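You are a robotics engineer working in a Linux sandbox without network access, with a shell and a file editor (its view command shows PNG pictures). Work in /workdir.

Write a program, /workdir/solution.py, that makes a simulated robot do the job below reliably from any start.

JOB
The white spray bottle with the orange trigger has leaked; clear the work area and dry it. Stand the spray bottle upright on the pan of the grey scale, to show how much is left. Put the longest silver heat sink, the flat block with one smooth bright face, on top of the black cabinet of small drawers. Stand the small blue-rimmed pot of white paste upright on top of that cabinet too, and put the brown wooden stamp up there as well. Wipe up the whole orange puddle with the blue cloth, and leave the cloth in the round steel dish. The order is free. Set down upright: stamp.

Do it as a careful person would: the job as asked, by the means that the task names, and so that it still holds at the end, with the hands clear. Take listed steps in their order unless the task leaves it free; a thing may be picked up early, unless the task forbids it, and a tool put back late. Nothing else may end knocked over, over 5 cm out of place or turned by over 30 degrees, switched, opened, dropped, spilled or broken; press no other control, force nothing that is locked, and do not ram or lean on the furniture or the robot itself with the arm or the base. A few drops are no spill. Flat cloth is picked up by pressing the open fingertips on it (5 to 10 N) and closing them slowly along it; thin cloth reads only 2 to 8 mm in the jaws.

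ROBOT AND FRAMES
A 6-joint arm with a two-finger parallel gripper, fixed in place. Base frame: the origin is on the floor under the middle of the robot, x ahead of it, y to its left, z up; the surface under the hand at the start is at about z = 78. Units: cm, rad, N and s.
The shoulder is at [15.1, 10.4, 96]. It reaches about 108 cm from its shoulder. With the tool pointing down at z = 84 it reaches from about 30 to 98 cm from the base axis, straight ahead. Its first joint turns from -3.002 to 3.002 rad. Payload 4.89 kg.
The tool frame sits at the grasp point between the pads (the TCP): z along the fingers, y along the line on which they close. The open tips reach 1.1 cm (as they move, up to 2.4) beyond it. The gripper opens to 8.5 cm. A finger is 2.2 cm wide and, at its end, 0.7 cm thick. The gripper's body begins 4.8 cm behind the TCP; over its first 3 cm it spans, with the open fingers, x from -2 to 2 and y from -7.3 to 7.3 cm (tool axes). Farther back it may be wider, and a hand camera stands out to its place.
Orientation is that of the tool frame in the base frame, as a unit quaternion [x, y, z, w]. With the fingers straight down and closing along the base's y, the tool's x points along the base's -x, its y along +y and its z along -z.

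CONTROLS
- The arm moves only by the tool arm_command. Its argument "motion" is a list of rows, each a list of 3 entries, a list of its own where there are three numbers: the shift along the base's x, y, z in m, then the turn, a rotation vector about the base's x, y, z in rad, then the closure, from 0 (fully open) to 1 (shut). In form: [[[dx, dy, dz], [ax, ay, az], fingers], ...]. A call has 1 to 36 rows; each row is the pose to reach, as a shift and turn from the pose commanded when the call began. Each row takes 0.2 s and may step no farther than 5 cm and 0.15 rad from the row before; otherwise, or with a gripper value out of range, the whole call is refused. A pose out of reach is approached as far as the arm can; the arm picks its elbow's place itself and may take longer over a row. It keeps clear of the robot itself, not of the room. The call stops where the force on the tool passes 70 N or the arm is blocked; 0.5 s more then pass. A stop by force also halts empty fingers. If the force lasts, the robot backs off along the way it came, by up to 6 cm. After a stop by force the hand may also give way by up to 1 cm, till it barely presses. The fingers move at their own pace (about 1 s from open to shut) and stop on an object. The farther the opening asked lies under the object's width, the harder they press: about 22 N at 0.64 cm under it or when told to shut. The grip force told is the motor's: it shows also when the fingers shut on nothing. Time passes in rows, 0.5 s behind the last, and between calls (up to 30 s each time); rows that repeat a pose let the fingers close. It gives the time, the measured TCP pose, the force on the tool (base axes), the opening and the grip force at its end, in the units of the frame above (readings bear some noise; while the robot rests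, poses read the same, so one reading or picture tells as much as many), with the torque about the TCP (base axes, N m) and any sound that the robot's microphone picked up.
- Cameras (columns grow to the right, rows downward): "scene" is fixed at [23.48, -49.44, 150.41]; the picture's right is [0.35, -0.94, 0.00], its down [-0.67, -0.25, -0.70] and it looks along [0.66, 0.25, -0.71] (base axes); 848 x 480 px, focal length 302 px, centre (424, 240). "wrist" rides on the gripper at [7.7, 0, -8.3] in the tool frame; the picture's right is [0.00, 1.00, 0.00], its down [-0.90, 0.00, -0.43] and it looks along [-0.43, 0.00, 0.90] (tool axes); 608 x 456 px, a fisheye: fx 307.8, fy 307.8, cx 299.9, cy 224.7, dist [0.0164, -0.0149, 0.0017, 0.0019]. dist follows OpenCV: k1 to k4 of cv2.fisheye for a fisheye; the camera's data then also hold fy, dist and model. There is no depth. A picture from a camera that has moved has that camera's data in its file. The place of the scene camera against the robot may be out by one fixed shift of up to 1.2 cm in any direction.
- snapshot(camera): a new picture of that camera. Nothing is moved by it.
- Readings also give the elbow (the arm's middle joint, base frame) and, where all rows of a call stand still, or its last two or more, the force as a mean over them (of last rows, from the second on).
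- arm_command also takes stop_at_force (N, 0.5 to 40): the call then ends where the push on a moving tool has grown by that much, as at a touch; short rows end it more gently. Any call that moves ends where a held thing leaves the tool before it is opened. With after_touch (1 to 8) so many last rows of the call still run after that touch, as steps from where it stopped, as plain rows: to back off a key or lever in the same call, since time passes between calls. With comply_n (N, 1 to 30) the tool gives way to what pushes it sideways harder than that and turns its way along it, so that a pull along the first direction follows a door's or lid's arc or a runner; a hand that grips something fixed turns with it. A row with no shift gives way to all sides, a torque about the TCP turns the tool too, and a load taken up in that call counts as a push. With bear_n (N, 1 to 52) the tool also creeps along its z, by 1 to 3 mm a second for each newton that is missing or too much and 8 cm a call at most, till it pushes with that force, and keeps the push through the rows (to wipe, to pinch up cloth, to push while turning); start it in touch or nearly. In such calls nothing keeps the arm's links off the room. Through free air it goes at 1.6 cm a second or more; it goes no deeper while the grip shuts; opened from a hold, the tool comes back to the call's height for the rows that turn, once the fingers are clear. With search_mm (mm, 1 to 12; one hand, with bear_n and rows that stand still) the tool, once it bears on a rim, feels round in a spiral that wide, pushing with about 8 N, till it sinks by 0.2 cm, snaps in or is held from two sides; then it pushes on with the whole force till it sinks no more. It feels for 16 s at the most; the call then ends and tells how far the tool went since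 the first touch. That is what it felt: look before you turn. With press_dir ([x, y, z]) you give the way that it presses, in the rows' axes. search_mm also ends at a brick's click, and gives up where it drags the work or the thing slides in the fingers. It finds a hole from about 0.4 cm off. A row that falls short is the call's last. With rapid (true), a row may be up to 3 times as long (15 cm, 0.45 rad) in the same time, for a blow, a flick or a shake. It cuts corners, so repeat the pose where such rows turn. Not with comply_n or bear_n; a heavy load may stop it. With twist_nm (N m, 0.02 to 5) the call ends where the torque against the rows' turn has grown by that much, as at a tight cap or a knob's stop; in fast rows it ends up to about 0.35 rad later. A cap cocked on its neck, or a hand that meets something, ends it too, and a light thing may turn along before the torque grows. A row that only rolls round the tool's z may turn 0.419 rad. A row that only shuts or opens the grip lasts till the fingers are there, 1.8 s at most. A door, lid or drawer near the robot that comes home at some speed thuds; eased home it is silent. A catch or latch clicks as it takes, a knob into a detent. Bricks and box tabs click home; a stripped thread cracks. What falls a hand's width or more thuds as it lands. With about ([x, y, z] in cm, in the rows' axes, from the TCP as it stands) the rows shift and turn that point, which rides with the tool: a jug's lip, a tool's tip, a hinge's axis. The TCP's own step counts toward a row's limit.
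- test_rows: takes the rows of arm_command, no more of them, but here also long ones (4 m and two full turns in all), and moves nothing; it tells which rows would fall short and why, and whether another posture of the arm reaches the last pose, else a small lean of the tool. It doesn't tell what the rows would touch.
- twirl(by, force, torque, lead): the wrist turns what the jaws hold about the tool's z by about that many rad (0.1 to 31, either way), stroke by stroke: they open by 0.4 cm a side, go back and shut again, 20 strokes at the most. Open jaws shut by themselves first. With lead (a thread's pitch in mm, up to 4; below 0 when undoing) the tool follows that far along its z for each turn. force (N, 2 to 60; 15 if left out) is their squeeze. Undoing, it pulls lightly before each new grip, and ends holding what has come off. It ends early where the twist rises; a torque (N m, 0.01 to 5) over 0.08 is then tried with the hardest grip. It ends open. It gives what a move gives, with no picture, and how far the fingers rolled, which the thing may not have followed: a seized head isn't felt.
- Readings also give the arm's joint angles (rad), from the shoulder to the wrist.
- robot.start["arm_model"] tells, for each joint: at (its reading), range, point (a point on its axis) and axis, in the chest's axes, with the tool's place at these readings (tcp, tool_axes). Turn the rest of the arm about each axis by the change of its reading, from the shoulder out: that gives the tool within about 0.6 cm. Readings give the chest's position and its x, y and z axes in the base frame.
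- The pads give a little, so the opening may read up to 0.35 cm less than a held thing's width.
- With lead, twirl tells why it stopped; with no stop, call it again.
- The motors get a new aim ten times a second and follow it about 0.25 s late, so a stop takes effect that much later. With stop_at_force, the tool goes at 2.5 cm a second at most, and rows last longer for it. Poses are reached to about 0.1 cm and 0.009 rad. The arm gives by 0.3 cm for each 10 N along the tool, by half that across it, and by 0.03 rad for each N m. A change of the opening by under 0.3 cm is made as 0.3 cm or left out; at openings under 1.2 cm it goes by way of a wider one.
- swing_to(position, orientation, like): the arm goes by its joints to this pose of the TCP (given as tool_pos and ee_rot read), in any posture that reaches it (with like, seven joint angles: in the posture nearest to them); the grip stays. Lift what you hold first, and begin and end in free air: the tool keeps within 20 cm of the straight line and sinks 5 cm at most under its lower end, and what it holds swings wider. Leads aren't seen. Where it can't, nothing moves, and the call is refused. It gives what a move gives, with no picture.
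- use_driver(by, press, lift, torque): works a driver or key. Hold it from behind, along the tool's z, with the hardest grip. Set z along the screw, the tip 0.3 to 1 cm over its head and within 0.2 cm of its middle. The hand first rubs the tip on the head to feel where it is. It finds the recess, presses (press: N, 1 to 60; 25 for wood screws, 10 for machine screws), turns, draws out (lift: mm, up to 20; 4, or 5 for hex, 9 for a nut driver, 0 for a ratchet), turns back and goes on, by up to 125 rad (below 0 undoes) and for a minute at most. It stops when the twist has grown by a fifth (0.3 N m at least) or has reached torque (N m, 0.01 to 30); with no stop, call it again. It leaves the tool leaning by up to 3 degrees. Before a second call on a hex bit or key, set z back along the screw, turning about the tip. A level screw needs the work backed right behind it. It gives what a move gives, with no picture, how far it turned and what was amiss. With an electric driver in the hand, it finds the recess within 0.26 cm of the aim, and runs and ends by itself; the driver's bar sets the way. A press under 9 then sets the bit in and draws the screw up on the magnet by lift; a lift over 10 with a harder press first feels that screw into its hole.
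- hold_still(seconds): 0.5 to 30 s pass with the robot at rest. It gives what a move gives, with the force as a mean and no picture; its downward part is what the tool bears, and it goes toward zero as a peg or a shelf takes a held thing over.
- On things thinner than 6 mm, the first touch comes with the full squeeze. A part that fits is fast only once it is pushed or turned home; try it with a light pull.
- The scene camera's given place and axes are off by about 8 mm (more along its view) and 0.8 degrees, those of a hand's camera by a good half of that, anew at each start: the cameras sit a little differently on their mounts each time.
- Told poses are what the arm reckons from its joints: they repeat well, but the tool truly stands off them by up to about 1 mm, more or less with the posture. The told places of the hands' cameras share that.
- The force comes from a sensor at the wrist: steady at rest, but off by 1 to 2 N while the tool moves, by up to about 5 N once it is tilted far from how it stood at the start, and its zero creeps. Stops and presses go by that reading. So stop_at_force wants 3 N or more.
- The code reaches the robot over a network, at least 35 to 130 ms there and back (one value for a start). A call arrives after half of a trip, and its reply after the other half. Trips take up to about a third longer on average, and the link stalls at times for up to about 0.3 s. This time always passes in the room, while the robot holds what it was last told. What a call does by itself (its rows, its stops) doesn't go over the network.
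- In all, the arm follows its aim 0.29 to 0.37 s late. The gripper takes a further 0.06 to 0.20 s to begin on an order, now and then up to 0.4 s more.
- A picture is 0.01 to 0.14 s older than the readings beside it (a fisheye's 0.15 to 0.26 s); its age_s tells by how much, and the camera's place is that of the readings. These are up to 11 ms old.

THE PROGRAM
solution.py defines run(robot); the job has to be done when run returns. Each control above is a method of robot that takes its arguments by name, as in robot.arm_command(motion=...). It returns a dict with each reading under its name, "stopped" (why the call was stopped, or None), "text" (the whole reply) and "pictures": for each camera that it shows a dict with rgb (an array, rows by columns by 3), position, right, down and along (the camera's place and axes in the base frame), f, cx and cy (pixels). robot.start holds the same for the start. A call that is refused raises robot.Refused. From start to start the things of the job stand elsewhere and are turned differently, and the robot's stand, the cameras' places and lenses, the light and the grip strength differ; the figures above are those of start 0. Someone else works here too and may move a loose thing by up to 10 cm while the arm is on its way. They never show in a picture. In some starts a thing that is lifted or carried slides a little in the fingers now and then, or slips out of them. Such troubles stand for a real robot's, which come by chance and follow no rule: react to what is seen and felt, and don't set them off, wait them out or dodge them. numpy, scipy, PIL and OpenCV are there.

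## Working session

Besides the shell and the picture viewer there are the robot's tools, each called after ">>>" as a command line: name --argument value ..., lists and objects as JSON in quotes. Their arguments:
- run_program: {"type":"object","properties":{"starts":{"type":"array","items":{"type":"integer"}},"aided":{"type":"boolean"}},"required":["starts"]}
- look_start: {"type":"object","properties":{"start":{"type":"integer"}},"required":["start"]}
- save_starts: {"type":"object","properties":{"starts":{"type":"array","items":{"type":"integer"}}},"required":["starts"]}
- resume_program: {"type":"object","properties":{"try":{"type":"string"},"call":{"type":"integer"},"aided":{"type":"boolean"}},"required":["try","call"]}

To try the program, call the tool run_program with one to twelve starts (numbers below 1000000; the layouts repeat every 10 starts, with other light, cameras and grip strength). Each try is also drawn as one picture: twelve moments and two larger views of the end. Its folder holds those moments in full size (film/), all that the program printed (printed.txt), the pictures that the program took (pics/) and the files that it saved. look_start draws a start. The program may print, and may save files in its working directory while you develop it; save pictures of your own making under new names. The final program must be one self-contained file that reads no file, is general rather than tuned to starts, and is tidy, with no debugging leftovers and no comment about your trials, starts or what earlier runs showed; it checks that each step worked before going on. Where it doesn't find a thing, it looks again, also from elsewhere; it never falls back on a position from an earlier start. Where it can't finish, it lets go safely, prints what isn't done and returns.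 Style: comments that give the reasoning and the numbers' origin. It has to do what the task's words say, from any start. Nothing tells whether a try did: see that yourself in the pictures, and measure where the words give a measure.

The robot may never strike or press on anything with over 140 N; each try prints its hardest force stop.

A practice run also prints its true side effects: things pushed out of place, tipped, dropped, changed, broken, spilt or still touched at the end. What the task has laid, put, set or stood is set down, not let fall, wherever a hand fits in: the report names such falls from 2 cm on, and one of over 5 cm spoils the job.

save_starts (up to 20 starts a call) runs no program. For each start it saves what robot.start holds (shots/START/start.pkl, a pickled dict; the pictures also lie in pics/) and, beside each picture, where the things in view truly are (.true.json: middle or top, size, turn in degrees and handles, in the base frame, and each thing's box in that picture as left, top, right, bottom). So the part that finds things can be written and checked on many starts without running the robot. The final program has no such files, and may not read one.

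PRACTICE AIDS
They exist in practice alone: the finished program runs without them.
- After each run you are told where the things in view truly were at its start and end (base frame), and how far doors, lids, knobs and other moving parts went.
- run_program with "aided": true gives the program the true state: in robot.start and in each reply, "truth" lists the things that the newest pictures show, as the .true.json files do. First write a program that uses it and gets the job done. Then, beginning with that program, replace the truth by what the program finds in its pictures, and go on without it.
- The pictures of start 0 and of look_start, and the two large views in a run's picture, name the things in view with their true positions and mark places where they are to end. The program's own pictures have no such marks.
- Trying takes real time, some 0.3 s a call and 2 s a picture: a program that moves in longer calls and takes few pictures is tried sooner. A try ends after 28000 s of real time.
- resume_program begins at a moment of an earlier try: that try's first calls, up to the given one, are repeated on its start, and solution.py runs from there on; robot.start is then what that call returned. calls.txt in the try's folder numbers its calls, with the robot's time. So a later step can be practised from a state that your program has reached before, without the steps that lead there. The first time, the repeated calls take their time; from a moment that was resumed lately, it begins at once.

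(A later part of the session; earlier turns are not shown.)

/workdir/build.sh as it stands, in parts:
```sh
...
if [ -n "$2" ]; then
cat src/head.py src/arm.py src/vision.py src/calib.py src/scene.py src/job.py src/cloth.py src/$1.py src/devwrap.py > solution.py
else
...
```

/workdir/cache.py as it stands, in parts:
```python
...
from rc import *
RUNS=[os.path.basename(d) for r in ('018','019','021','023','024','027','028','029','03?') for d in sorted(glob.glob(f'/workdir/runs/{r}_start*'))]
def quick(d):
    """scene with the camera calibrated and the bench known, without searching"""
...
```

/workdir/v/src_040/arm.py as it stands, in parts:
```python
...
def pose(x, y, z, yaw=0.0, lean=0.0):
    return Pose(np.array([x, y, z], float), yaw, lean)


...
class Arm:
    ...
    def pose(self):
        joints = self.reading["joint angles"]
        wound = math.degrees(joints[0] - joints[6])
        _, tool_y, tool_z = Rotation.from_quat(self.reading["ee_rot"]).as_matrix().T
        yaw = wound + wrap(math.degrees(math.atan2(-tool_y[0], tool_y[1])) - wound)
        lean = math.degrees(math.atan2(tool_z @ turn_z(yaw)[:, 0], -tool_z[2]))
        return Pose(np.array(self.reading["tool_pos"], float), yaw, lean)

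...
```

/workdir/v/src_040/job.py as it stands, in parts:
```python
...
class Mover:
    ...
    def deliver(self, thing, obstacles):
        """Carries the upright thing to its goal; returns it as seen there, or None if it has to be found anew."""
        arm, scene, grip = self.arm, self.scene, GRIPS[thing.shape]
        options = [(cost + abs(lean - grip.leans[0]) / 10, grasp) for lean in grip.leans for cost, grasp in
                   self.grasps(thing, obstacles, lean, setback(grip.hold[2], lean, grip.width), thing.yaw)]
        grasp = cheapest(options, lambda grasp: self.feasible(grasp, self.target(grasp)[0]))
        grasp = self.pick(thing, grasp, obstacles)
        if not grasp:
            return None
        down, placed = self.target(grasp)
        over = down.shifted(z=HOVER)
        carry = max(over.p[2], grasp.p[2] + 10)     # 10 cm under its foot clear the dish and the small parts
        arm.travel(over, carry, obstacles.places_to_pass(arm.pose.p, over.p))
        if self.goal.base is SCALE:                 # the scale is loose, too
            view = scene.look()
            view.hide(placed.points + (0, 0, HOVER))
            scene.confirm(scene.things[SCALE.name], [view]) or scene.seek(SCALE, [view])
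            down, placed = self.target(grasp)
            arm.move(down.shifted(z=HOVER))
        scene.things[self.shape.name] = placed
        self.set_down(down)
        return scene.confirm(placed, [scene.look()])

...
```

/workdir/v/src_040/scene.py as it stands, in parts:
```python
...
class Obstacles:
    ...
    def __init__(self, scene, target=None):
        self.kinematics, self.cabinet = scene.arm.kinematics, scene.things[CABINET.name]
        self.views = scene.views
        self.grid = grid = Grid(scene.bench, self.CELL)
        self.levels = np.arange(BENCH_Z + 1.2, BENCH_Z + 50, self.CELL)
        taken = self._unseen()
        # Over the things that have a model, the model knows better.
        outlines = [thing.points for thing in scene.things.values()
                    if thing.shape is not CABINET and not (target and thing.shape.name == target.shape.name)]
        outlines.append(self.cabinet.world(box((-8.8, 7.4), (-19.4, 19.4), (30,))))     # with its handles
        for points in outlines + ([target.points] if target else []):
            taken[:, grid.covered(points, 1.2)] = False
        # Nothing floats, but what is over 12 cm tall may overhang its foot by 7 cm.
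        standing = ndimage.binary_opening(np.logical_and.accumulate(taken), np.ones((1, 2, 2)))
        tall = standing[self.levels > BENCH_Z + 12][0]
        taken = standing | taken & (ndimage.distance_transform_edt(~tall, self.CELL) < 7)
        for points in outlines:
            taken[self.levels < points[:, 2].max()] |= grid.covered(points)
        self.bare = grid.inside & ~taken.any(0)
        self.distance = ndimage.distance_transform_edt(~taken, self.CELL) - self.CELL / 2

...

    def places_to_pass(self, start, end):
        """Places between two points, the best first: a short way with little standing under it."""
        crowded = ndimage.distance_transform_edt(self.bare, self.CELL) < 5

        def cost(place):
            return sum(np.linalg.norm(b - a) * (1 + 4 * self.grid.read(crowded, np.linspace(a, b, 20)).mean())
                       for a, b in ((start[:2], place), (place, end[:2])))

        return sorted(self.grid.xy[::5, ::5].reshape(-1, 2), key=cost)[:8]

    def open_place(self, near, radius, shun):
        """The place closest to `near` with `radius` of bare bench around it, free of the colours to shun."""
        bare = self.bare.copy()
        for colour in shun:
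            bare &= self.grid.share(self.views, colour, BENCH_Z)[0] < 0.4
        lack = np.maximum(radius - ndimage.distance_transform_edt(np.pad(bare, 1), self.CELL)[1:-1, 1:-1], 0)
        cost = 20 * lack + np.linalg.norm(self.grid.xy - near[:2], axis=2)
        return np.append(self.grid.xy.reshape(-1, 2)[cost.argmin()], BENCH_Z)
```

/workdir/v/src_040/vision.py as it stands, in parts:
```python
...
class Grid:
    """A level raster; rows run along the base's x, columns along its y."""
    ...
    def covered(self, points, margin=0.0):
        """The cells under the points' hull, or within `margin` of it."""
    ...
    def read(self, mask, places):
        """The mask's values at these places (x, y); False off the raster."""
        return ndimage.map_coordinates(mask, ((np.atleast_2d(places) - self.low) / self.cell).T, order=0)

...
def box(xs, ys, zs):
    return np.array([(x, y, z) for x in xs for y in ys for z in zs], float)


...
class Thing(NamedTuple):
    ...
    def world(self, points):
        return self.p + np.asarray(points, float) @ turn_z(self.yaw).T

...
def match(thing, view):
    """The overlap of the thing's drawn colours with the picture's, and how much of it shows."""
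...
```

View /workdir/v/b.png

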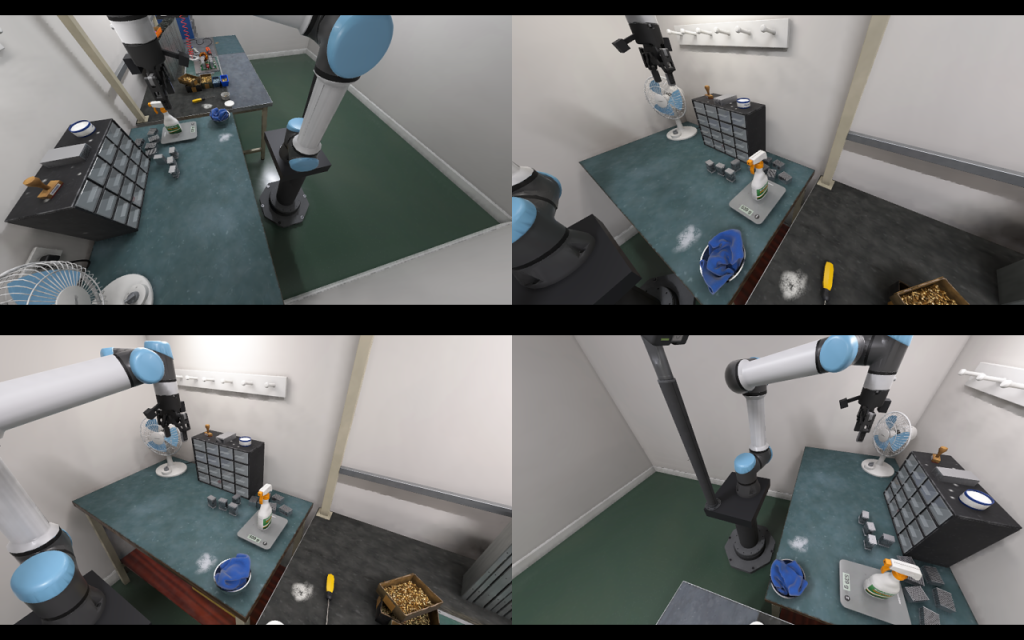

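View /workdir/v/a.png

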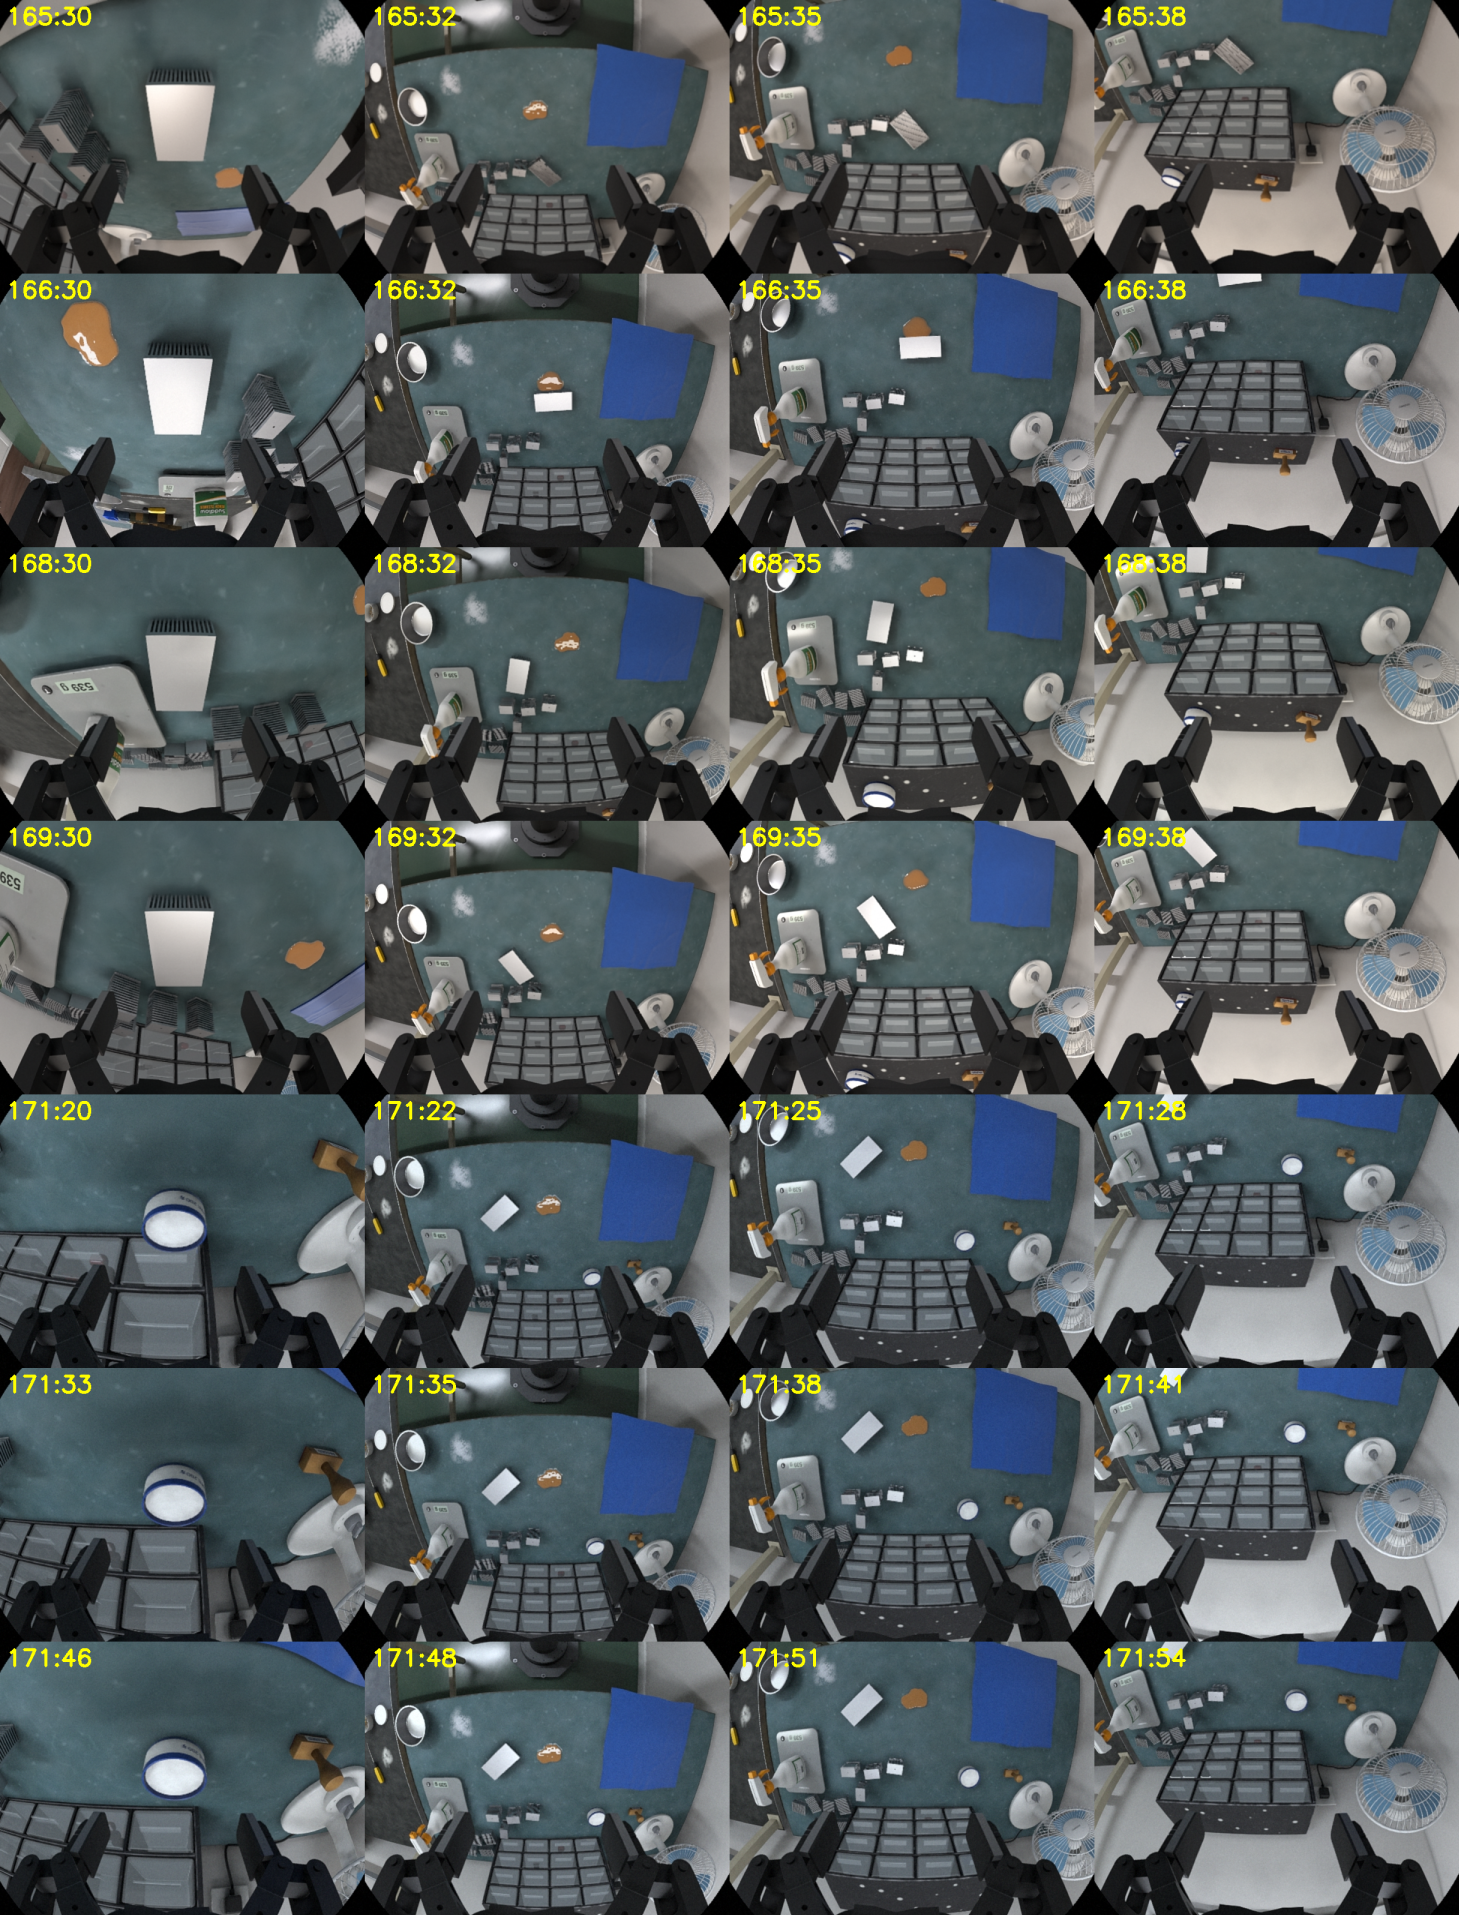

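```bash
cd /workdir && cat > t54.py <<'E'
import glob,re,os,sys
for d in sorted(glob.glob('runs/040_start*')):
    C=[l.split() for l in open(d+'/calls.txt') if re.match(r'\d+ ',l)]
    t=[float(c[1]) for c in C]; n=[c[3] for c in C]
    print(d)
    k=0
    while k<len(C):
        j=k
        while j<len(C) and n[j]=='arm_command': j+=1
        if 4<=j-k<=9: print('   ',C[k][0],[round(t[i]-t[i-1],1) for i in range(k,j)])
        k=max(j,k+1)
E
python3 t54.py; sed -n 95,260p src/arm.py
```

```text
runs/040_start162
    47 [1.6, 4.5, 1.5, 2.0, 3.3]
    54 [1.0, 2.5, 5.7, 1.7, 1.7]
    74 [4.6, 2.1, 2.0, 5.4, 3.4, 5.6, 1.3, 1.7]
    97 [1.6, 4.3, 1.5, 2.0, 4.0, 2.5, 5.9, 1.8, 1.7]
    121 [4.4, 2.1, 1.9, 5.0, 2.5, 5.7, 1.5, 1.7]
    143 [3.9, 3.1, 3.6, 6.3, 2.9, 2.9, 4.9, 2.0, 3.6]
    192 [2.8, 3.5, 5.8, 1.9, 3.4, 5.8, 1.9, 1.7, 3.7]
runs/040_start163
    47 [1.6, 4.6, 1.5, 2.0, 3.8]
    54 [1.0, 2.6, 5.7, 1.9, 1.8]
    74 [4.4, 2.2, 2.6, 4.2, 2.1, 4.0]
    119 [4.4, 2.3, 2.0, 3.8, 2.5, 5.7, 1.3, 1.8]
    142 [1.4, 4.6, 1.8, 2.0, 4.4, 2.5, 4.7, 1.7, 1.8]
    166 [4.6, 2.2, 2.0, 5.4, 2.5, 5.6, 1.6, 1.8]
    188 [3.8, 3.1, 3.6, 6.3, 2.8, 3.0, 4.9, 2.0, 3.6]
    236 [2.6, 3.6, 5.5, 2.0, 3.4, 5.8, 2.0, 1.5, 3.7]
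runs/040_start164
    47 [1.6, 4.5, 1.5, 1.9, 3.8]
    54 [1.0, 2.5, 5.6, 1.7, 1.8]
    74 [4.4, 2.1, 2.0, 4.3, 2.5, 5.6, 1.4, 1.7]
    97 [1.4, 4.5, 1.5, 1.9, 4.5, 2.5, 5.8, 1.7, 1.7]
    121 [4.4, 2.4, 1.9, 5.9, 2.6, 5.7, 1.5, 1.7]
    143 [4.1, 3.2, 3.4, 6.0, 2.8, 2.8, 4.9, 1.9, 3.6]
    192 [2.6, 3.5, 5.5, 1.9, 3.8, 5.8, 1.9, 1.5, 3.5]
runs/040_start165
    47 [1.3, 4.3, 1.4, 1.9, 3.1]
    54 [0.9, 2.4, 2.1, 1.7, 1.6]
    74 [4.3, 1.9, 1.8, 4.8, 2.5, 5.5, 1.3, 1.6]
    97 [1.7, 4.2, 1.7, 1.9, 4.1, 2.5, 4.7, 1.9, 1.7]
    121 [4.3, 2.1, 1.9, 4.6, 2.1, 3.5]
    172 [4.3, 2.1, 1.9, 4.5, 2.4, 4.7, 1.3, 1.6, 5.7]
    199 [4.3, 2.1, 1.9, 4.0, 3.1, 4.2, 1.2, 1.7, 6.0]
    220 [4.3, 2.1, 1.8, 4.8, 2.4, 4.3, 1.3, 1.6]
    242 [3.6, 3.0, 3.5, 6.9, 2.7, 2.8, 4.9, 1.9, 3.5]
    291 [2.2, 3.5, 5.6, 2.5, 3.7, 5.8, 1.8, 1.5, 3.6]
runs/040_start166
    47 [1.4, 4.3, 1.6, 2.0, 3.6]
    54 [1.0, 2.6, 4.3, 2.0, 1.8]
    74 [4.4, 2.2, 2.2, 4.0, 2.6, 5.7, 1.4, 1.8]
    97 [1.4, 4.4, 1.6, 2.0, 5.1, 3.5, 5.8, 1.9, 1.8]
    121 [4.6, 2.2, 2.2, 1.8, 5.0]
    165 [4.7, 2.2, 2.0, 5.2, 2.5, 5.8, 1.6, 1.7]
    187 [3.3, 3.2, 3.7, 6.1, 2.8, 3.0, 4.9, 2.2, 3.2]
    236 [2.4, 3.6, 5.7, 1.5, 3.8, 5.9, 1.6, 1.6, 3.6]
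runs/040_start167
    47 [1.4, 4.4, 1.6, 1.9, 5.2]
    54 [1.0, 2.6, 5.5, 1.8, 1.8]
    74 [4.8, 2.2, 2.0, 5.4, 2.6, 5.9, 1.3, 1.8]
    97 [1.4, 4.3, 1.8, 2.0, 4.0, 2.5, 5.8, 1.9, 1.8]
    121 [4.4, 2.3, 2.0, 5.6, 2.6, 5.6, 1.3, 1.8]
    143 [3.9, 3.2, 3.4, 7.0, 2.7, 3.0, 5.0, 2.2, 3.6]
    192 [2.6, 3.6, 5.6, 2.0, 3.8, 5.9, 1.9, 1.6, 3.6]
runs/040_start168
    47 [1.5, 4.3, 1.5, 1.9, 3.8]
    54 [0.9, 2.5, 5.6, 1.9, 1.7]
    74 [4.3, 2.2, 1.9, 3.5, 2.6, 5.8, 1.3, 1.7]
    97 [1.6, 4.3, 1.7, 1.9, 4.8, 3.4, 5.7, 1.9, 1.7]
    121 [4.4, 2.1, 2.1, 1.7, 3.7]
    165 [4.3, 2.2, 1.9, 5.0, 2.5, 5.7, 1.3, 1.7]
    187 [3.9, 3.1, 3.5, 5.9, 2.7, 2.9, 5.0, 1.9, 3.5]
    236 [2.5, 3.5, 5.8, 2.0, 3.3, 5.8, 1.9, 1.5, 3.7]
runs/040_start169
    47 [1.5, 4.4, 1.8, 1.9, 3.2]
    54 [1.0, 2.6, 5.6, 1.7, 1.8]
    74 [5.3, 2.2, 2.0, 3.9, 2.6, 5.7, 1.5, 1.7]
    97 [1.6, 4.4, 1.5, 2.0, 4.4, 2.5, 5.9, 1.9, 1.8]
    163 [4.5, 2.3, 1.9, 5.0, 2.5, 5.9, 1.3, 1.8]
    185 [3.9, 3.2, 3.4, 6.2, 2.7, 3.0, 4.9, 2.0, 3.5]
    234 [2.6, 3.5, 5.7, 1.4, 3.4, 5.8, 1.9, 1.6, 3.3]
runs/040_start170
    47 [1.5, 4.5, 1.7, 1.9, 3.6]
    54 [1.0, 2.5, 5.1, 1.7, 1.7]
    74 [4.4, 2.1, 2.0, 4.3, 2.6, 5.6, 1.3, 1.7]
    97 [1.5, 4.3, 1.7, 1.9, 4.7, 2.5, 5.5, 1.8, 1.7]
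    121 [4.5, 2.3, 1.9, 4.7, 2.5, 5.6, 1.4, 1.6]
    143 [3.9, 3.1, 3.3, 10.7, 2.7, 2.5, 4.9, 1.9, 3.7]
    192 [2.5, 3.5, 5.6, 1.9, 3.3, 5.5, 1.9, 1.5, 4.4]
runs/040_start171
    47 [1.5, 4.4, 1.9, 2.0, 3.7]
    54 [1.1, 2.6, 5.1, 2.0, 1.9]
    74 [4.4, 2.4, 2.5, 2.2, 6.1]
    118 [4.8, 2.4, 2.5, 2.0, 6.0]
    162 [4.4, 2.4, 2.4, 2.0, 6.2]
    206 [4.7, 2.3, 2.1, 4.7, 2.6, 4.7, 1.4, 1.8]
    229 [1.7, 4.4, 1.6, 2.1, 4.4, 2.7, 5.4, 2.0, 1.9]
    253 [4.7, 2.3, 2.0, 5.2, 2.6, 5.7, 1.6, 1.9]
    275 [4.0, 3.3, 3.5, 6.4, 2.9, 2.8, 5.0, 2.1, 3.6]
    324 [2.5, 3.7, 5.8, 2.7, 3.4, 5.8, 2.0, 1.6, 3.7]
        # The hand has to stay off the arm's own column, shoulder and upper arm (radius 6 to 7.5).
        own = [self.base + (0, 0, h) for h in (-16, -8, 0)]
        own += [self.base + self.offset * side + (elbow - self.base) * s for s in np.linspace(0, 1, 7)]
        hand = [wrist1, wrist2, at.backed(16).p, at.backed(6).p, at.p + 8.4 * tool_x - 11 * tool_z]
        if cdist(own, hand).min() < 13.0:
            return None
        centres = [wrist2, wrist2 - 3 * tool_z, wrist1, wrist1 + 3 * bend, end, end - 3 * side]
        centres += [end + (elbow - end) * s for s in (0.2, 0.4, 0.6)]
        return np.column_stack([centres, np.full(len(centres), 4.6)])

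    def reaches(self, at):
        return self.links(at) is not None

    def room_to_camera(self, balls):
        """For each ball, the room between it and the scene camera, which is allowed a radius of 5 cm."""
        apart = self.scene_camera - balls[:, :3]
        apart[:, 2] = np.maximum(apart[:, 2], 0)        # what is higher has to pass it on the way up
        return np.linalg.norm(apart, axis=1) - balls[:, 3] - 5

    def is_free(self, at):
        """Whether the pose is in reach and clear of the scene camera, whose told place may be 2 cm out."""
        links = self.links(at)
        return links is not None and self.room_to_camera(np.vstack([links, hand_balls(at, FULL_GAP)])).min() > 2


def hand_balls(at, gap):
    """Balls (x, y, z, radius) that cover the fingers, the gripper's body and its two boxes."""
    half, tip = gap / 2, tip_reach(gap)
    balls = [(0, 0, -z, 4.0) for z in (11, 14, 17, 20)]
    balls += [(0, 0, -7, 2.6), (8.4, 0, -11, 3.0), (-4, 0, -11.5, 2.2)]
    for s in (-1, 1):
        balls += [(x, s * (half + 0.4), z, 0.6) for x in (-0.6, 0.6) for z in (tip - 0.6, tip - 2.0)]
        balls += [(0, s * (half + 1.2), tip - 4.3, 1.5), (0, s * (3.2 + 0.55 * half), -5.8, 2.0)]
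    balls = np.array(balls, float)
    balls[:, :3] = at.p + balls[:, :3] @ at.rot.T
    return balls


class Arm:
    """Moves by arm_command and keeps the newest readings."""

    def __init__(self, robot):
        self.robot = robot
        self.kinematics = Kinematics(robot.start)
        self.reading = robot.start
        self.closure = 0.0
        self.holding = False

    @property
    def pose(self):
        joints = self.reading["joint angles"]
        wound = math.degrees(joints[0] - joints[6])
        _, tool_y, tool_z = Rotation.from_quat(self.reading["ee_rot"]).as_matrix().T
        yaw = wound + wrap(math.degrees(math.atan2(-tool_y[0], tool_y[1])) - wound)
        lean = math.degrees(math.atan2(tool_z @ turn_z(yaw)[:, 0], -tool_z[2]))
        return Pose(np.array(self.reading["tool_pos"], float), yaw, lean)

    @property
    def gap(self):
        return self.reading["finger_gap"]

    def command(self, rows, **options):
        self.reading = self.robot.arm_command(motion=rows, **options)
        stopped = self.reading["stopped"]
        if self.holding and ("left the tool" in (stopped or "") or self.gap < EMPTY_GAP):
            self.holding = False
            raise Lost
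        return stopped

    def _turn_to(self, at):
        return (Rotation.from_matrix(at.rot) * Rotation.from_quat(self.reading["ee_rot"]).inv()).as_rotvec()

    def _poses_through(self, targets, step, turn):
        """The way through the targets, in steps of `step` cm and `turn` degrees at most."""
        poses, last = [], self.pose
        for target in targets:
            angle = math.hypot(target.yaw - last.yaw, target.lean - last.lean)
            count = math.ceil(max(np.linalg.norm(target.p - last.p) / step, angle / turn) - 0.01)
            poses += [last.toward(target, (k + 1) / count) for k in range(count)]
            last = target
        return poses

    def _rows(self, poses):
        here = self.pose.p
        return [[((at.p - here) / 100).tolist(), self._turn_to(at).tolist(), self.closure] for at in poses]

    def can_pass(self, *targets):
        """Whether the robot's own test finds the way through the targets within reach and clear of its body."""
        rows = self._rows(self._poses_through(targets, 100, 45)[:MAX_ROWS])
        return "fall short" not in self.robot.test_rows(motion=rows)["text"]

    def move(self, *targets, step=4.0, **options):
        """Goes through the targets in rows of `step` cm at most; returns why it stopped early.

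        A stop takes effect 0.3 s late, so moves that feel their way take short steps. Their
        stop_at_force is 4 N or more, because the moving force sensor errs by 2 N.
        """
        askew = self._turn_to(self.pose)        # left over from a stop, or from a pose out of reach
        if np.linalg.norm(askew) > 0.017:
            count = math.ceil(np.linalg.norm(askew) / math.radians(ROW_TURN))
            self.command([[[0, 0, 0], (askew * (k + 1) / count).tolist(), self.closure] for k in range(count)])
        poses = self._poses_through(targets, step, ROW_TURN)
        for first in range(0, len(poses), MAX_ROWS):
            part = poses[first:first + MAX_ROWS]
            stopped = self.command(self._rows(part), **options)
            if stopped:
                return stopped
            if "out of reach" in self.reading["text"] and np.linalg.norm(part[-1].p - self.pose.p) > 1.5:
                raise Failed("the arm has fallen short of a pose")
        return None

    def raised(self, at, z=HIGH):
        """The pose lifted to the height z; where the arm isn't free there, drawn in toward the hub."""
        top = at.at_height(max(z, at.p[2]))
        hub = Pose(np.append(HUB[:2], top.p[2]), at.yaw, 0.0)
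        return next(filter(self.kinematics.is_free, (top.toward(hub, k / 20) for k in range(20))), hub)

    def free_between(self, start, end):
        return all(self.kinematics.is_free(start.toward(end, share)) for share in np.linspace(0.1, 0.9, 9))

    def travel(self, target, z=HIGH, by=()):
        """Rises to the height z, crosses there and comes down on the target.

        `by` lists places (x, y) to pass, the best first; the first one with a free way is taken.
        """
        start, end = self.raised(self.pose, z), self.raised(target, z)
        middle = start.toward(end, 0.5)
        for place in [*by, middle.p[:2], HUB[:2]]:
            via = middle._replace(p=np.append(place, middle.p[2]))
            if self.free_between(start, via) and self.free_between(via, end):
                break
        stopped = self.move(start, via, end, target)
        if stopped:
            raise Failed(f"the arm was {stopped}")

    def set_gap(self, gap):
        closure, self.holding = 1 - gap / FULL_GAP, False
        if closure != self.closure:
            self.closure = closure
            self.command([[[0, 0, 0], [0, 0, 0], closure]])

    def grip(self, closures=(1.0,), **options):
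        """Shuts the jaws, by way of these closures."""
        self.closure = 1.0
        self.command([[[0, 0, 0], [0, 0, 0], closure] for closure in closures], **options)
        self.holding = self.gap > EMPTY_GAP

    def settle(self):
        """Lets the arm come to rest: a fisheye picture is up to 0.26 s older than its readings."""
        self.reading = self.robot.hold_still(seconds=0.5)

    def let_go_safely(self):
        """Lowers whatever is held until something bears it, opens and draws back."""
        if self.holding:
            self.holding = False
            with contextlib.suppress(Failed):
                self.move(self.pose.at_height(BENCH_Z + 2.5), step=0.5, stop_at_force=4)
        self.set_gap(FULL_GAP)
        # Folded up against itself, the arm only gets out by bringing the hand upright on the way.
        back = self.pose.backed(5)
        for out in (back, back._replace(lean=back.lean / 2)):
            with contextlib.suppress(Failed):
                return self.move(out, self.raised(out), step=2)
```

```bash
cd /workdir && grep -il "left the\|leaves\|Lost" runs/0*_start*/log.txt | wc -l; ls runs/0*_start*/log.txt | wc -l; grep -i -H "left the\|leaves\|Lost" runs/0*_start*/log.txt | cut -c1-230 | head -70
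```

```text
32
128
runs/008_start1/log.txt:lift 106.9 [80.7 18.1 85. ] Fz -0.2 gap 1.76 stopped in row 6: the held thing left the tool; the commanded pose is now the measured one rel [1.1 0.1 5.2] yaw -163 tilt 0 c [81.6, 18.1, 79.7]  
runs/008_start1/log.txt:LOST 112.7 [ 80.6  18.1 116. ] Fz 0.1 gap 8.48  rel [12.7  0.1 34. ] yaw -163 tilt 0 c [81.6, 18.1, 79.7]  
runs/009_start11/log.txt:#71 122s travel<place [67.5, -8.9, 117.6] Fz -0.2 gap 0.32 STOP stopped in row 11: the held thing left the tool; the commanded pose is now the measured one ['heard: thud']
runs/010_start14/log.txt:#71 124s pick [74.0, 16.4, 85.0] Fz 0.3 gap 2.96 STOP stopped in row 6: the held thing left the tool; the commanded pose is now the measured one 
runs/010_start15/log.txt:#56 95s travel<place [60.1, -16.6, 110.0] Fz -4.7 gap 1.51 STOP stopped in row 7: the held thing left the tool; the commanded pose is now the measured one ['heard: thud']
runs/010_start15/log.txt:#73 125s travel<place [60.4, -14.3, 103.8] Fz -3.7 gap 1.67 STOP stopped in row 6: the held thing left the tool; the commanded pose is now the measured one 
runs/010_start15/log.txt:#90 157s travel<place [63.5, -11.9, 117.7] Fz -4.3 gap 0.97 STOP stopped in row 11: the held thing left the tool; the commanded pose is now the measured one ['heard: thud']
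runs/010_start15/log.txt:#123 221s travel<place [71.7, 18.2, 117.7] Fz 1.1 gap 0.59 STOP stopped in row 10: the held thing left the tool; the commanded pose is now the measured one ['heard: thud']
runs/010_start18/log.txt:#56 91s travel<place [53.3, -17.2, 101.9] Fz -0.6 gap 0.92 STOP stopped in row 5: the held thing left the tool; the commanded pose is now the measured one ['heard: thud']
runs/010_start19/log.txt:#56 95s travel<place [58.2, -16.5, 115.4] Fz 0.8 gap 1.64 STOP stopped in row 9: the held thing left the tool; the commanded pose is now the measured one ['heard: thud']
runs/010_start19/log.txt:#89 155s travel<place [75.7, 8.1, 100.3] Fz -0.3 gap 3.04 STOP stopped in row 5: the held thing left the tool; the commanded pose is now the measured one ['heard: thud']
runs/011_start15/log.txt:up 42.9 [ 40.9 -24.2 109. ] Fz -1.1 gap 0.0 stopped in row 2: the held thing left the tool; the commanded pose is now the measured one rel [ 0.1 -0.1 19.8] yaw -1 tilt 0 c [40.8, -24.3, 89.2]  
runs/011_start15/log.txt:LOST 46.2 [ 40.8 -24.2 112. ] Fz -0.2 gap 8.53  rel [ 0.1 -0.1 22.8] yaw -1 tilt 0 c [40.8, -24.3, 89.2]  
runs/017_start31/log.txt:#48 73s pick<deliver [41.8, -11.8, 104.7] Fz -0.3 gap 0.0 STOP stopped in row 6: the held thing left the tool; the commanded pose is now the measured one 
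runs/017_start37/log.txt:#118 201s travel<deliver [43.6, -17.6, 117.7] Fz -1.0 gap 1.84 STOP stopped in row 10: the held thing left the tool; the commanded pose is now the measured one ['heard: thud']
runs/017_start37/log.txt:#135 228s travel<deliver [40.6, -21.5, 109.3] Fz -0.9 gap 2.48 STOP stopped in row 6: the held thing left the tool; the commanded pose is now the measured one ['heard: thud']
runs/017_start37/log.txt:#151 254s pick<deliver [38.7, -21.3, 85.8] Fz -0.4 gap 4.2 STOP stopped in row 6: the held thing left the tool; the commanded pose is now the measured one 
runs/019_start1/log.txt:#369 645s set_down<bring_up [71.2, 14.5, 85.6] Fz -0.7 gap 0.0 STOP stopped in row 3: the held thing left the tool; the commanded pose is now the measured one 
runs/019_start2/log.txt:#132 195s travel<deliver [60.9, 20.4, 117.1] Fz -1.0 gap 3.28 STOP stopped in row 8: the held thing left the tool; the commanded pose is now the measured one ['heard: thud']
runs/019_start2/log.txt:#222 337s pick<deliver [46.3, -16.5, 85.8] Fz -1.3 gap 4.25 STOP stopped in row 6: the held thing left the tool; the commanded pose is now the measured one 
runs/019_start3/log.txt:#49 79s travel<deliver [64.9, -26.7, 109.2] Fz 0.2 gap 0.0 STOP stopped in row 8: the held thing left the tool; the commanded pose is now the measured one ['heard: thud']
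runs/019_start3/log.txt:#65 104s pick<deliver [55.2, -25.0, 104.7] Fz -0.1 gap 0.0 STOP stopped in row 6: the held thing left the tool; the commanded pose is now the measured one 
runs/021_start41/log.txt:#164 266s pick<deliver [76.5, 18.1, 85.4] Fz -0.1 gap 5.03 STOP stopped in row 10: the held thing left the tool; the commanded pose is now the measured one 
runs/021_start41/log.txt:#283 472s pick<bring_up [66.3, 6.1, 85.7] Fz 0.9 gap 5.0 STOP stopped in row 6: the held thing left the tool; the commanded pose is now the measured one 
runs/021_start41/log.txt:#473 805s travel<bring_up [66.7, 8.5, 96.0] Fz 0.7 gap 0.0 STOP stopped in row 4: the held thing left the tool; the commanded pose is now the measured one 
runs/021_start41/log.txt:#523 885s pick<bring_up [65.1, 5.6, 85.3] Fz 1.0 gap 0.0 STOP stopped in row 6: the held thing left the tool; the commanded pose is now the measured one 
runs/021_start41/log.txt:#694 1191s travel<deliver [90.5, 14.9, 120.5] Fz 0.1 gap 0.0 STOP stopped in row 17: the held thing left the tool; the commanded pose is now the measured one ['heard: thud, thud']
runs/021_start41/log.txt:#971 1677s travel<deliver [46.7, -9.2, 105.3] Fz 0.0 gap 0.89 STOP stopped in row 5: the held thing left the tool; the commanded pose is now the measured one ['heard: thud']
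runs/021_start43/log.txt:#336 530s pick<deliver [76.5, -8.0, 85.6] Fz 1.5 gap 4.24 STOP stopped in row 6: the held thing left the tool; the commanded pose is now the measured one 
runs/021_start43/log.txt:#503 790s pick<deliver [40.6, -7.4, 85.8] Fz 0.7 gap 4.15 STOP stopped in row 6: the held thing left the tool; the commanded pose is now the measured one 
runs/021_start43/log.txt:#857 1351s travel<bring_up [41.3, 4.8, 98.8] Fz 0.1 gap 1.63 STOP stopped in row 6: the held thing left the tool; the commanded pose is now the measured one ['heard: thud']
runs/021_start46/log.txt:#433 673s travel<deliver [61.2, -6.8, 101.2] Fz -0.7 gap 1.91 STOP stopped in row 4: the held thing left the tool; the commanded pose is now the measured one 
runs/023_start110/log.txt:#50 74s pick<deliver [48.9, -4.5, 104.6] Fz -0.7 gap 0.0 STOP stopped in row 6: the held thing left the tool; the commanded pose is now the measured one  
runs/023_start110/log.txt:#96 142s travel<deliver [50.7, -14.2, 109.3] Fz -0.4 gap 0.0 STOP stopped in row 5: the held thing left the tool; the commanded pose is now the measured one  
runs/023_start110/log.txt:#219 353s travel<deliver [88.1, 18.5, 120.5] Fz -0.1 gap 0.0 STOP stopped in row 16: the held thing left the tool; the commanded pose is now the measured one ['heard: thud'] 
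runs/023_start111/log.txt:#124 208s travel<deliver [52.1, -11.1, 112.2] Fz -0.1 gap 1.8 STOP stopped in row 7: the held thing left the tool; the commanded pose is now the measured one ['heard: thud'] 
runs/023_start113/log.txt:#193 380s tamp [42.0, -46.8, 91.6] Fz -0.8 gap 3.01 STOP stopped in row 5: the held thing left the tool; the commanded pose is now the measured one  
runs/023_start115/log.txt:#76 119s pick<deliver [71.3, 18.8, 85.6] Fz 0.4 gap 5.2 STOP stopped in row 6: the held thing left the tool; the commanded pose is now the measured one  
runs/023_start121/log.txt:#76 118s pick<deliver [76.7, 18.0, 85.5] Fz 2.3 gap 5.16 STOP stopped in row 9: the held thing left the tool; the commanded pose is now the measured one  
runs/023_start121/log.txt:#121 186s travel<deliver [75.6, 17.9, 112.2] Fz 1.7 gap 0.72 STOP stopped in row 7: the held thing left the tool; the commanded pose is now the measured one ['heard: thud'] 
runs/024_start125/log.txt:#167 274s pick<deliver [59.6, -21.6, 85.7] Fz -0.2 gap 1.29 STOP stopped in row 6: the held thing left the tool; the commanded pose is now the measured one  
runs/024_start127/log.txt:#193 358s tamp [33.3, -42.2, 91.8] Fz -0.4 gap 2.99 STOP stopped in row 4: the held thing left the tool; the commanded pose is now the measured one  
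runs/026_start124/log.txt:#111 620s tamp [45.2, -33.4, 90.5] Fz 0.3 gap 4.92 STOP stopped in row 5: the held thing left the tool; the commanded pose is now the measured one  
runs/027_start132/log.txt:#231 499s tamp<tidy [30.9, -39.3, 92.2] Fz -0.1 gap 4.59 STOP stopped in row 6: the held thing left the tool; the commanded pose is now the measured one  
runs/027_start133/log.txt:#51 91s travel<deliver [60.5, -20.9, 109.2] Fz 0.4 gap 0.0 STOP stopped in row 8: the held thing left the tool; the commanded pose is now the measured one ['heard: thud'] 
runs/027_start133/log.txt:#102 179s pick<bring_up [51.3, -37.0, 85.4] Fz -0.3 gap 5.73 STOP stopped in row 6: the held thing left the tool; the commanded pose is now the measured one  
runs/027_start133/log.txt:#153 267s pick<bring_up [51.0, -38.0, 85.4] Fz 0.6 gap 6.12 STOP stopped in row 6: the held thing left the tool; the commanded pose is now the measured one  
runs/027_start135/log.txt:#101 173s travel<deliver [80.4, 12.0, 120.5] Fz -0.3 gap 0.0 STOP stopped in row 14: the held thing left the tool; the commanded pose is now the measured one ['heard: thud, thud'] 
runs/027_start137/log.txt:#212 436s tamp<tidy [33.4, -42.2, 90.7] Fz -0.6 gap 4.52 STOP stopped in row 5: the held thing left the tool; the commanded pose is now the measured one  
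runs/027_start139/log.txt:#77 131s travel<deliver [76.1, 8.2, 86.7] Fz 1.4 gap 3.76 STOP stopped in row 1: the held thing left the tool; the commanded pose is now the measured one  
runs/030_start147/log.txt:#51 89s travel<deliver [56.7, -23.6, 109.2] Fz -0.4 gap 0.0 STOP stopped in row 16: the held thing left the tool; the commanded pose is now the measured one ['heard: thud'] 
runs/030_start153/log.txt:#76 131s pick<deliver [76.6, 9.5, 85.3] Fz -0.6 gap 3.07 STOP stopped in row 10: the held thing left the tool; the commanded pose is now the measured one  
runs/030_start157/log.txt:#50 83s pick<deliver [31.3, -19.1, 104.7] Fz -0.5 gap 0.0 STOP stopped in row 6: the held thing left the tool; the commanded pose is now the measured one  
runs/039_start147/log.txt:#75 536s travel<bring_up [53.0, 6.0, 87.3] Fz 0.3 gap 2.75 STOP stopped in row 23: the held thing left the tool; the commanded pose is now the measured one ['heard: thud'] 
```

```bash
cd /workdir && grep -n "class Grid" -A48 src/vision.py | grep -n "def covered" -A12; sed -i "s/'029','03?')/'029','03?','04?')/" cache.py && cat > t55.py <<'E'
from cache import *
cv2.setNumThreads(1)
for n in range(162+int(sys.argv[1]),172,2):
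    sc,V=quick(f'040_start{n}'); print(n,'ok',flush=True)
E
(OMP_NUM_THREADS=1 python3 t55.py 0 & OMP_NUM_THREADS=1 python3 t55.py 1; wait); cat src/main.py
```

```text
12:135-    def covered(self, points, margin=0.0):
13-136-        """The cells under the points' hull, or within `margin` of it."""
14-137-        mask = np.zeros(self.xy.shape[:2], np.uint8)
15-138-        hull = cv2.convexHull(((points[:, 1::-1] - self.low[::-1]) / self.cell).round().astype(np.int32))
16-139-        cv2.fillConvexPoly(mask, hull, 1)
17-140-        if margin:
18-141-            cv2.polylines(mask, [hull], True, 1, max(1, round(2 * margin / self.cell)))
19-142-        return mask > 0
20-143-
21-144-    def read(self, mask, places):
22-145-        """The mask's values at these places (x, y); False off the raster."""
23-146-        return ndimage.map_coordinates(mask, ((np.atleast_2d(places) - self.low) / self.cell).T, order=0)
24-147-
163 ok
162 ok
164 ok
165 ok
166 ok
167 ok
168 ok
169 ok
171 ok
170 ok
# --------------------------------------------------------------------------------------
# The job
# --------------------------------------------------------------------------------------
ROUNDS = 3      # one to do the job, one to check and mend it, and one to check again


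def run(robot):
    arm = Arm(robot)
    scene = Scene(arm)
    try:
        scene.survey()
    except (Failed, robot.Refused) as error:
        print(f"Nothing is done: {error}")
        return
    # The solid things go first, which clears the bench for the cloth.
    jobs = [Mover(scene, shape) for shape in GOALS] + [Wiper(scene)]
    undone = {}
    # Each job looks before it acts, so a round in which none has to act is the final check.
    for _ in range(ROUNDS):
        acted = False
        for job in jobs:
            try:
                if undone.pop(job, None):       # whatever went wrong may have moved things
                    scene.look_over()
                acted |= job.run()
            except (Failed, robot.Refused) as error:
                undone[job] = f"Not done: {job.task} ({error})"
                P('  FAILED', undone[job])
                arm.let_go_safely()
        if not acted and not undone:
            break
    with contextlib.suppress(Failed, robot.Refused):
        arm.travel(Pose(HUB))       # there the hand is clear of everything
    print("\n".join(undone.values()) or "The job is done.")
```

```bash
cd /workdir && python3 - <<'E'
import re
s=open('src/scene.py').read()
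a=s.index("    def places_to_pass"); b=s.index("    def open_place")
s=s[:a]+'''    def places_to_pass(self, start, end):
        """Places by which to carry a thing from one pose to another, the best first.

        A load shouldn't hang over other things or along the cabinet's edge: the way counts up to seven
        times there, less and less out to 10 cm. The middle of the empty cabinet top is as good as bare bench,
        if the hand already heads toward the wall, which keeps the wrist away from the hooks.
        """
        risk = np.clip(1 - ndimage.distance_transform_edt(self.bare, self.CELL) / 10, 0, 1)
        if self.top_is_empty and end.p[2] > self.cabinet.top and abs(start.yaw - end.yaw) < 60:
            risk[self.grid.covered(self.cabinet.world(box((-3.5, 0.5), (-14, 14), (30,))))] = 0

        def cost(place):
            return sum(np.linalg.norm(b - a) * (1 + 6 * self.grid.read(risk, np.linspace(a, b, 20)).mean())
                       for a, b in ((start.p[:2], place), (place, end.p[:2])))

        return sorted(self.grid.xy[::5, ::5].reshape(-1, 2), key=cost)[:8]

'''+s[b:]
s=s.replace('''        self.views = scene.views
        self.grid = grid = Grid(scene.bench, self.CELL)
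''','''        self.views = scene.views
        self.top_is_empty = all(thing.p[2] < self.cabinet.top - 1 for thing in scene.things.values())
        self.grid = grid = Grid(scene.bench, self.CELL)
''')
open('src/scene.py','w').write(s)
s=open('src/job.py').read()
s=s.replace("obstacles.places_to_pass(arm.pose.p, over.p)","obstacles.places_to_pass(arm.pose, over)")
open('src/job.py','w').write(s)
E
grep -n "places_to_pass" src/*.py; cat build.sh; head -20 dev.py rp.py
```

```text
src/job.py:148:        arm.travel(over, carry, obstacles.places_to_pass(arm.pose, over))
src/scene.py:252:    def places_to_pass(self, start, end):
#!/bin/bash
# usage: build.sh main_file [dev]
cd /workdir
if [ -n "$2" ]; then
cat src/head.py src/arm.py src/vision.py src/calib.py src/scene.py src/job.py src/cloth.py src/$1.py src/devwrap.py > solution.py
else
cat src/head.py src/arm.py src/vision.py src/calib.py src/scene.py src/job.py src/cloth.py src/$1.py | grep -v '^ *P(' > solution.py
fi
python3 -m py_compile solution.py && wc -l solution.py
==> dev.py <==
import time,sys,os,pickle
exec(''.join(open('/workdir/src/'+f+'.py').read() for f in ('head','arm','vision','calib','scene','job','cloth') if os.path.exists('/workdir/src/'+f+'.py')))
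from mont import mont
np.set_printoptions(precision=2,suppress=True,linewidth=200)
TN={'spray bottle':'bench cleaner bottle','heat sink':'long heat sink','paste pot':'thermal paste pot','stamp':'rubber stamp','steel dish':'steel dish','scale':'parts scale pan','cabinet':'small parts cabinet top'}
class Rb: pass
def load(d,survey=True):
    """-> scene (surveyed, replayed from the log), all views"""
    L=pickle.load(open(f'/workdir/runs/{d}/log.pkl','rb')); rb=Rb(); rb.start=L['start']; sc=Scene(Arm(rb)); T={}; V=[]
    for r in L['views']:
        T=dict(T,**{t['name']:t for t in r.get('truth',[])})
        v=View(sc.camera,r['pictures']['wrist'],r['reading']); v.tag=r['tag']; v.T=T; v.reading=r['reading']; v.call=r['call']; V.append(v)
    if survey:
        it=iter(V)
        def look(at=None,*a,**k):
            v=next(it); sc.views.append(v); return v
        sc.look=look; sc.survey()
    return sc,V
def truth(shape,T):
    t=T[TN[shape.name]]; y=t['yaw']

==> rp.py <==
"""replay helpers: the scene as it stood at a line of log.txt"""
from dev import *
import re,ast,builtins
P=lambda *a:None
NM={v:k for k,v in globals().items() if isinstance(v,Shape)}
BYN={**{k:v for v,k in NM.items()},**{s.name:s for s in (*GOALS,CABINET,SCALE,DISH)}}
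class Lazy:
    def __init__(s,d,L,cam):
        s.d,s.L,s.cam,s.c=d,L,cam,{}; s.T=[]; T={}
        for r in L['views']: T=dict(T,**{t['name']:t for t in r.get('truth',[])}); s.T.append(T)
    def __len__(s): return len(s.L['views'])
    def __getitem__(s,k):
        if isinstance(k,slice): return [s[i] for i in range(*k.indices(len(s)))]
        if k not in s.c:
            r=s.L['views'][k]; w=dict(r['pictures']['wrist'])
            if 'rgb' not in w: w['rgb']=cv2.imread(f'/workdir/runs/{s.d}/'+('views/' if s.d<'020' else 'w')+f'{k:03}.png')
            v=View(s.cam,w,r['reading']); v.tag=r['tag']; v.T=s.T[k]; v.k=k; v.reading=r['reading']; s.c[k]=v
        return s.c[k]
def opened(d):
    f=f'/workdir/runs/{d}/meta.pkl'
```

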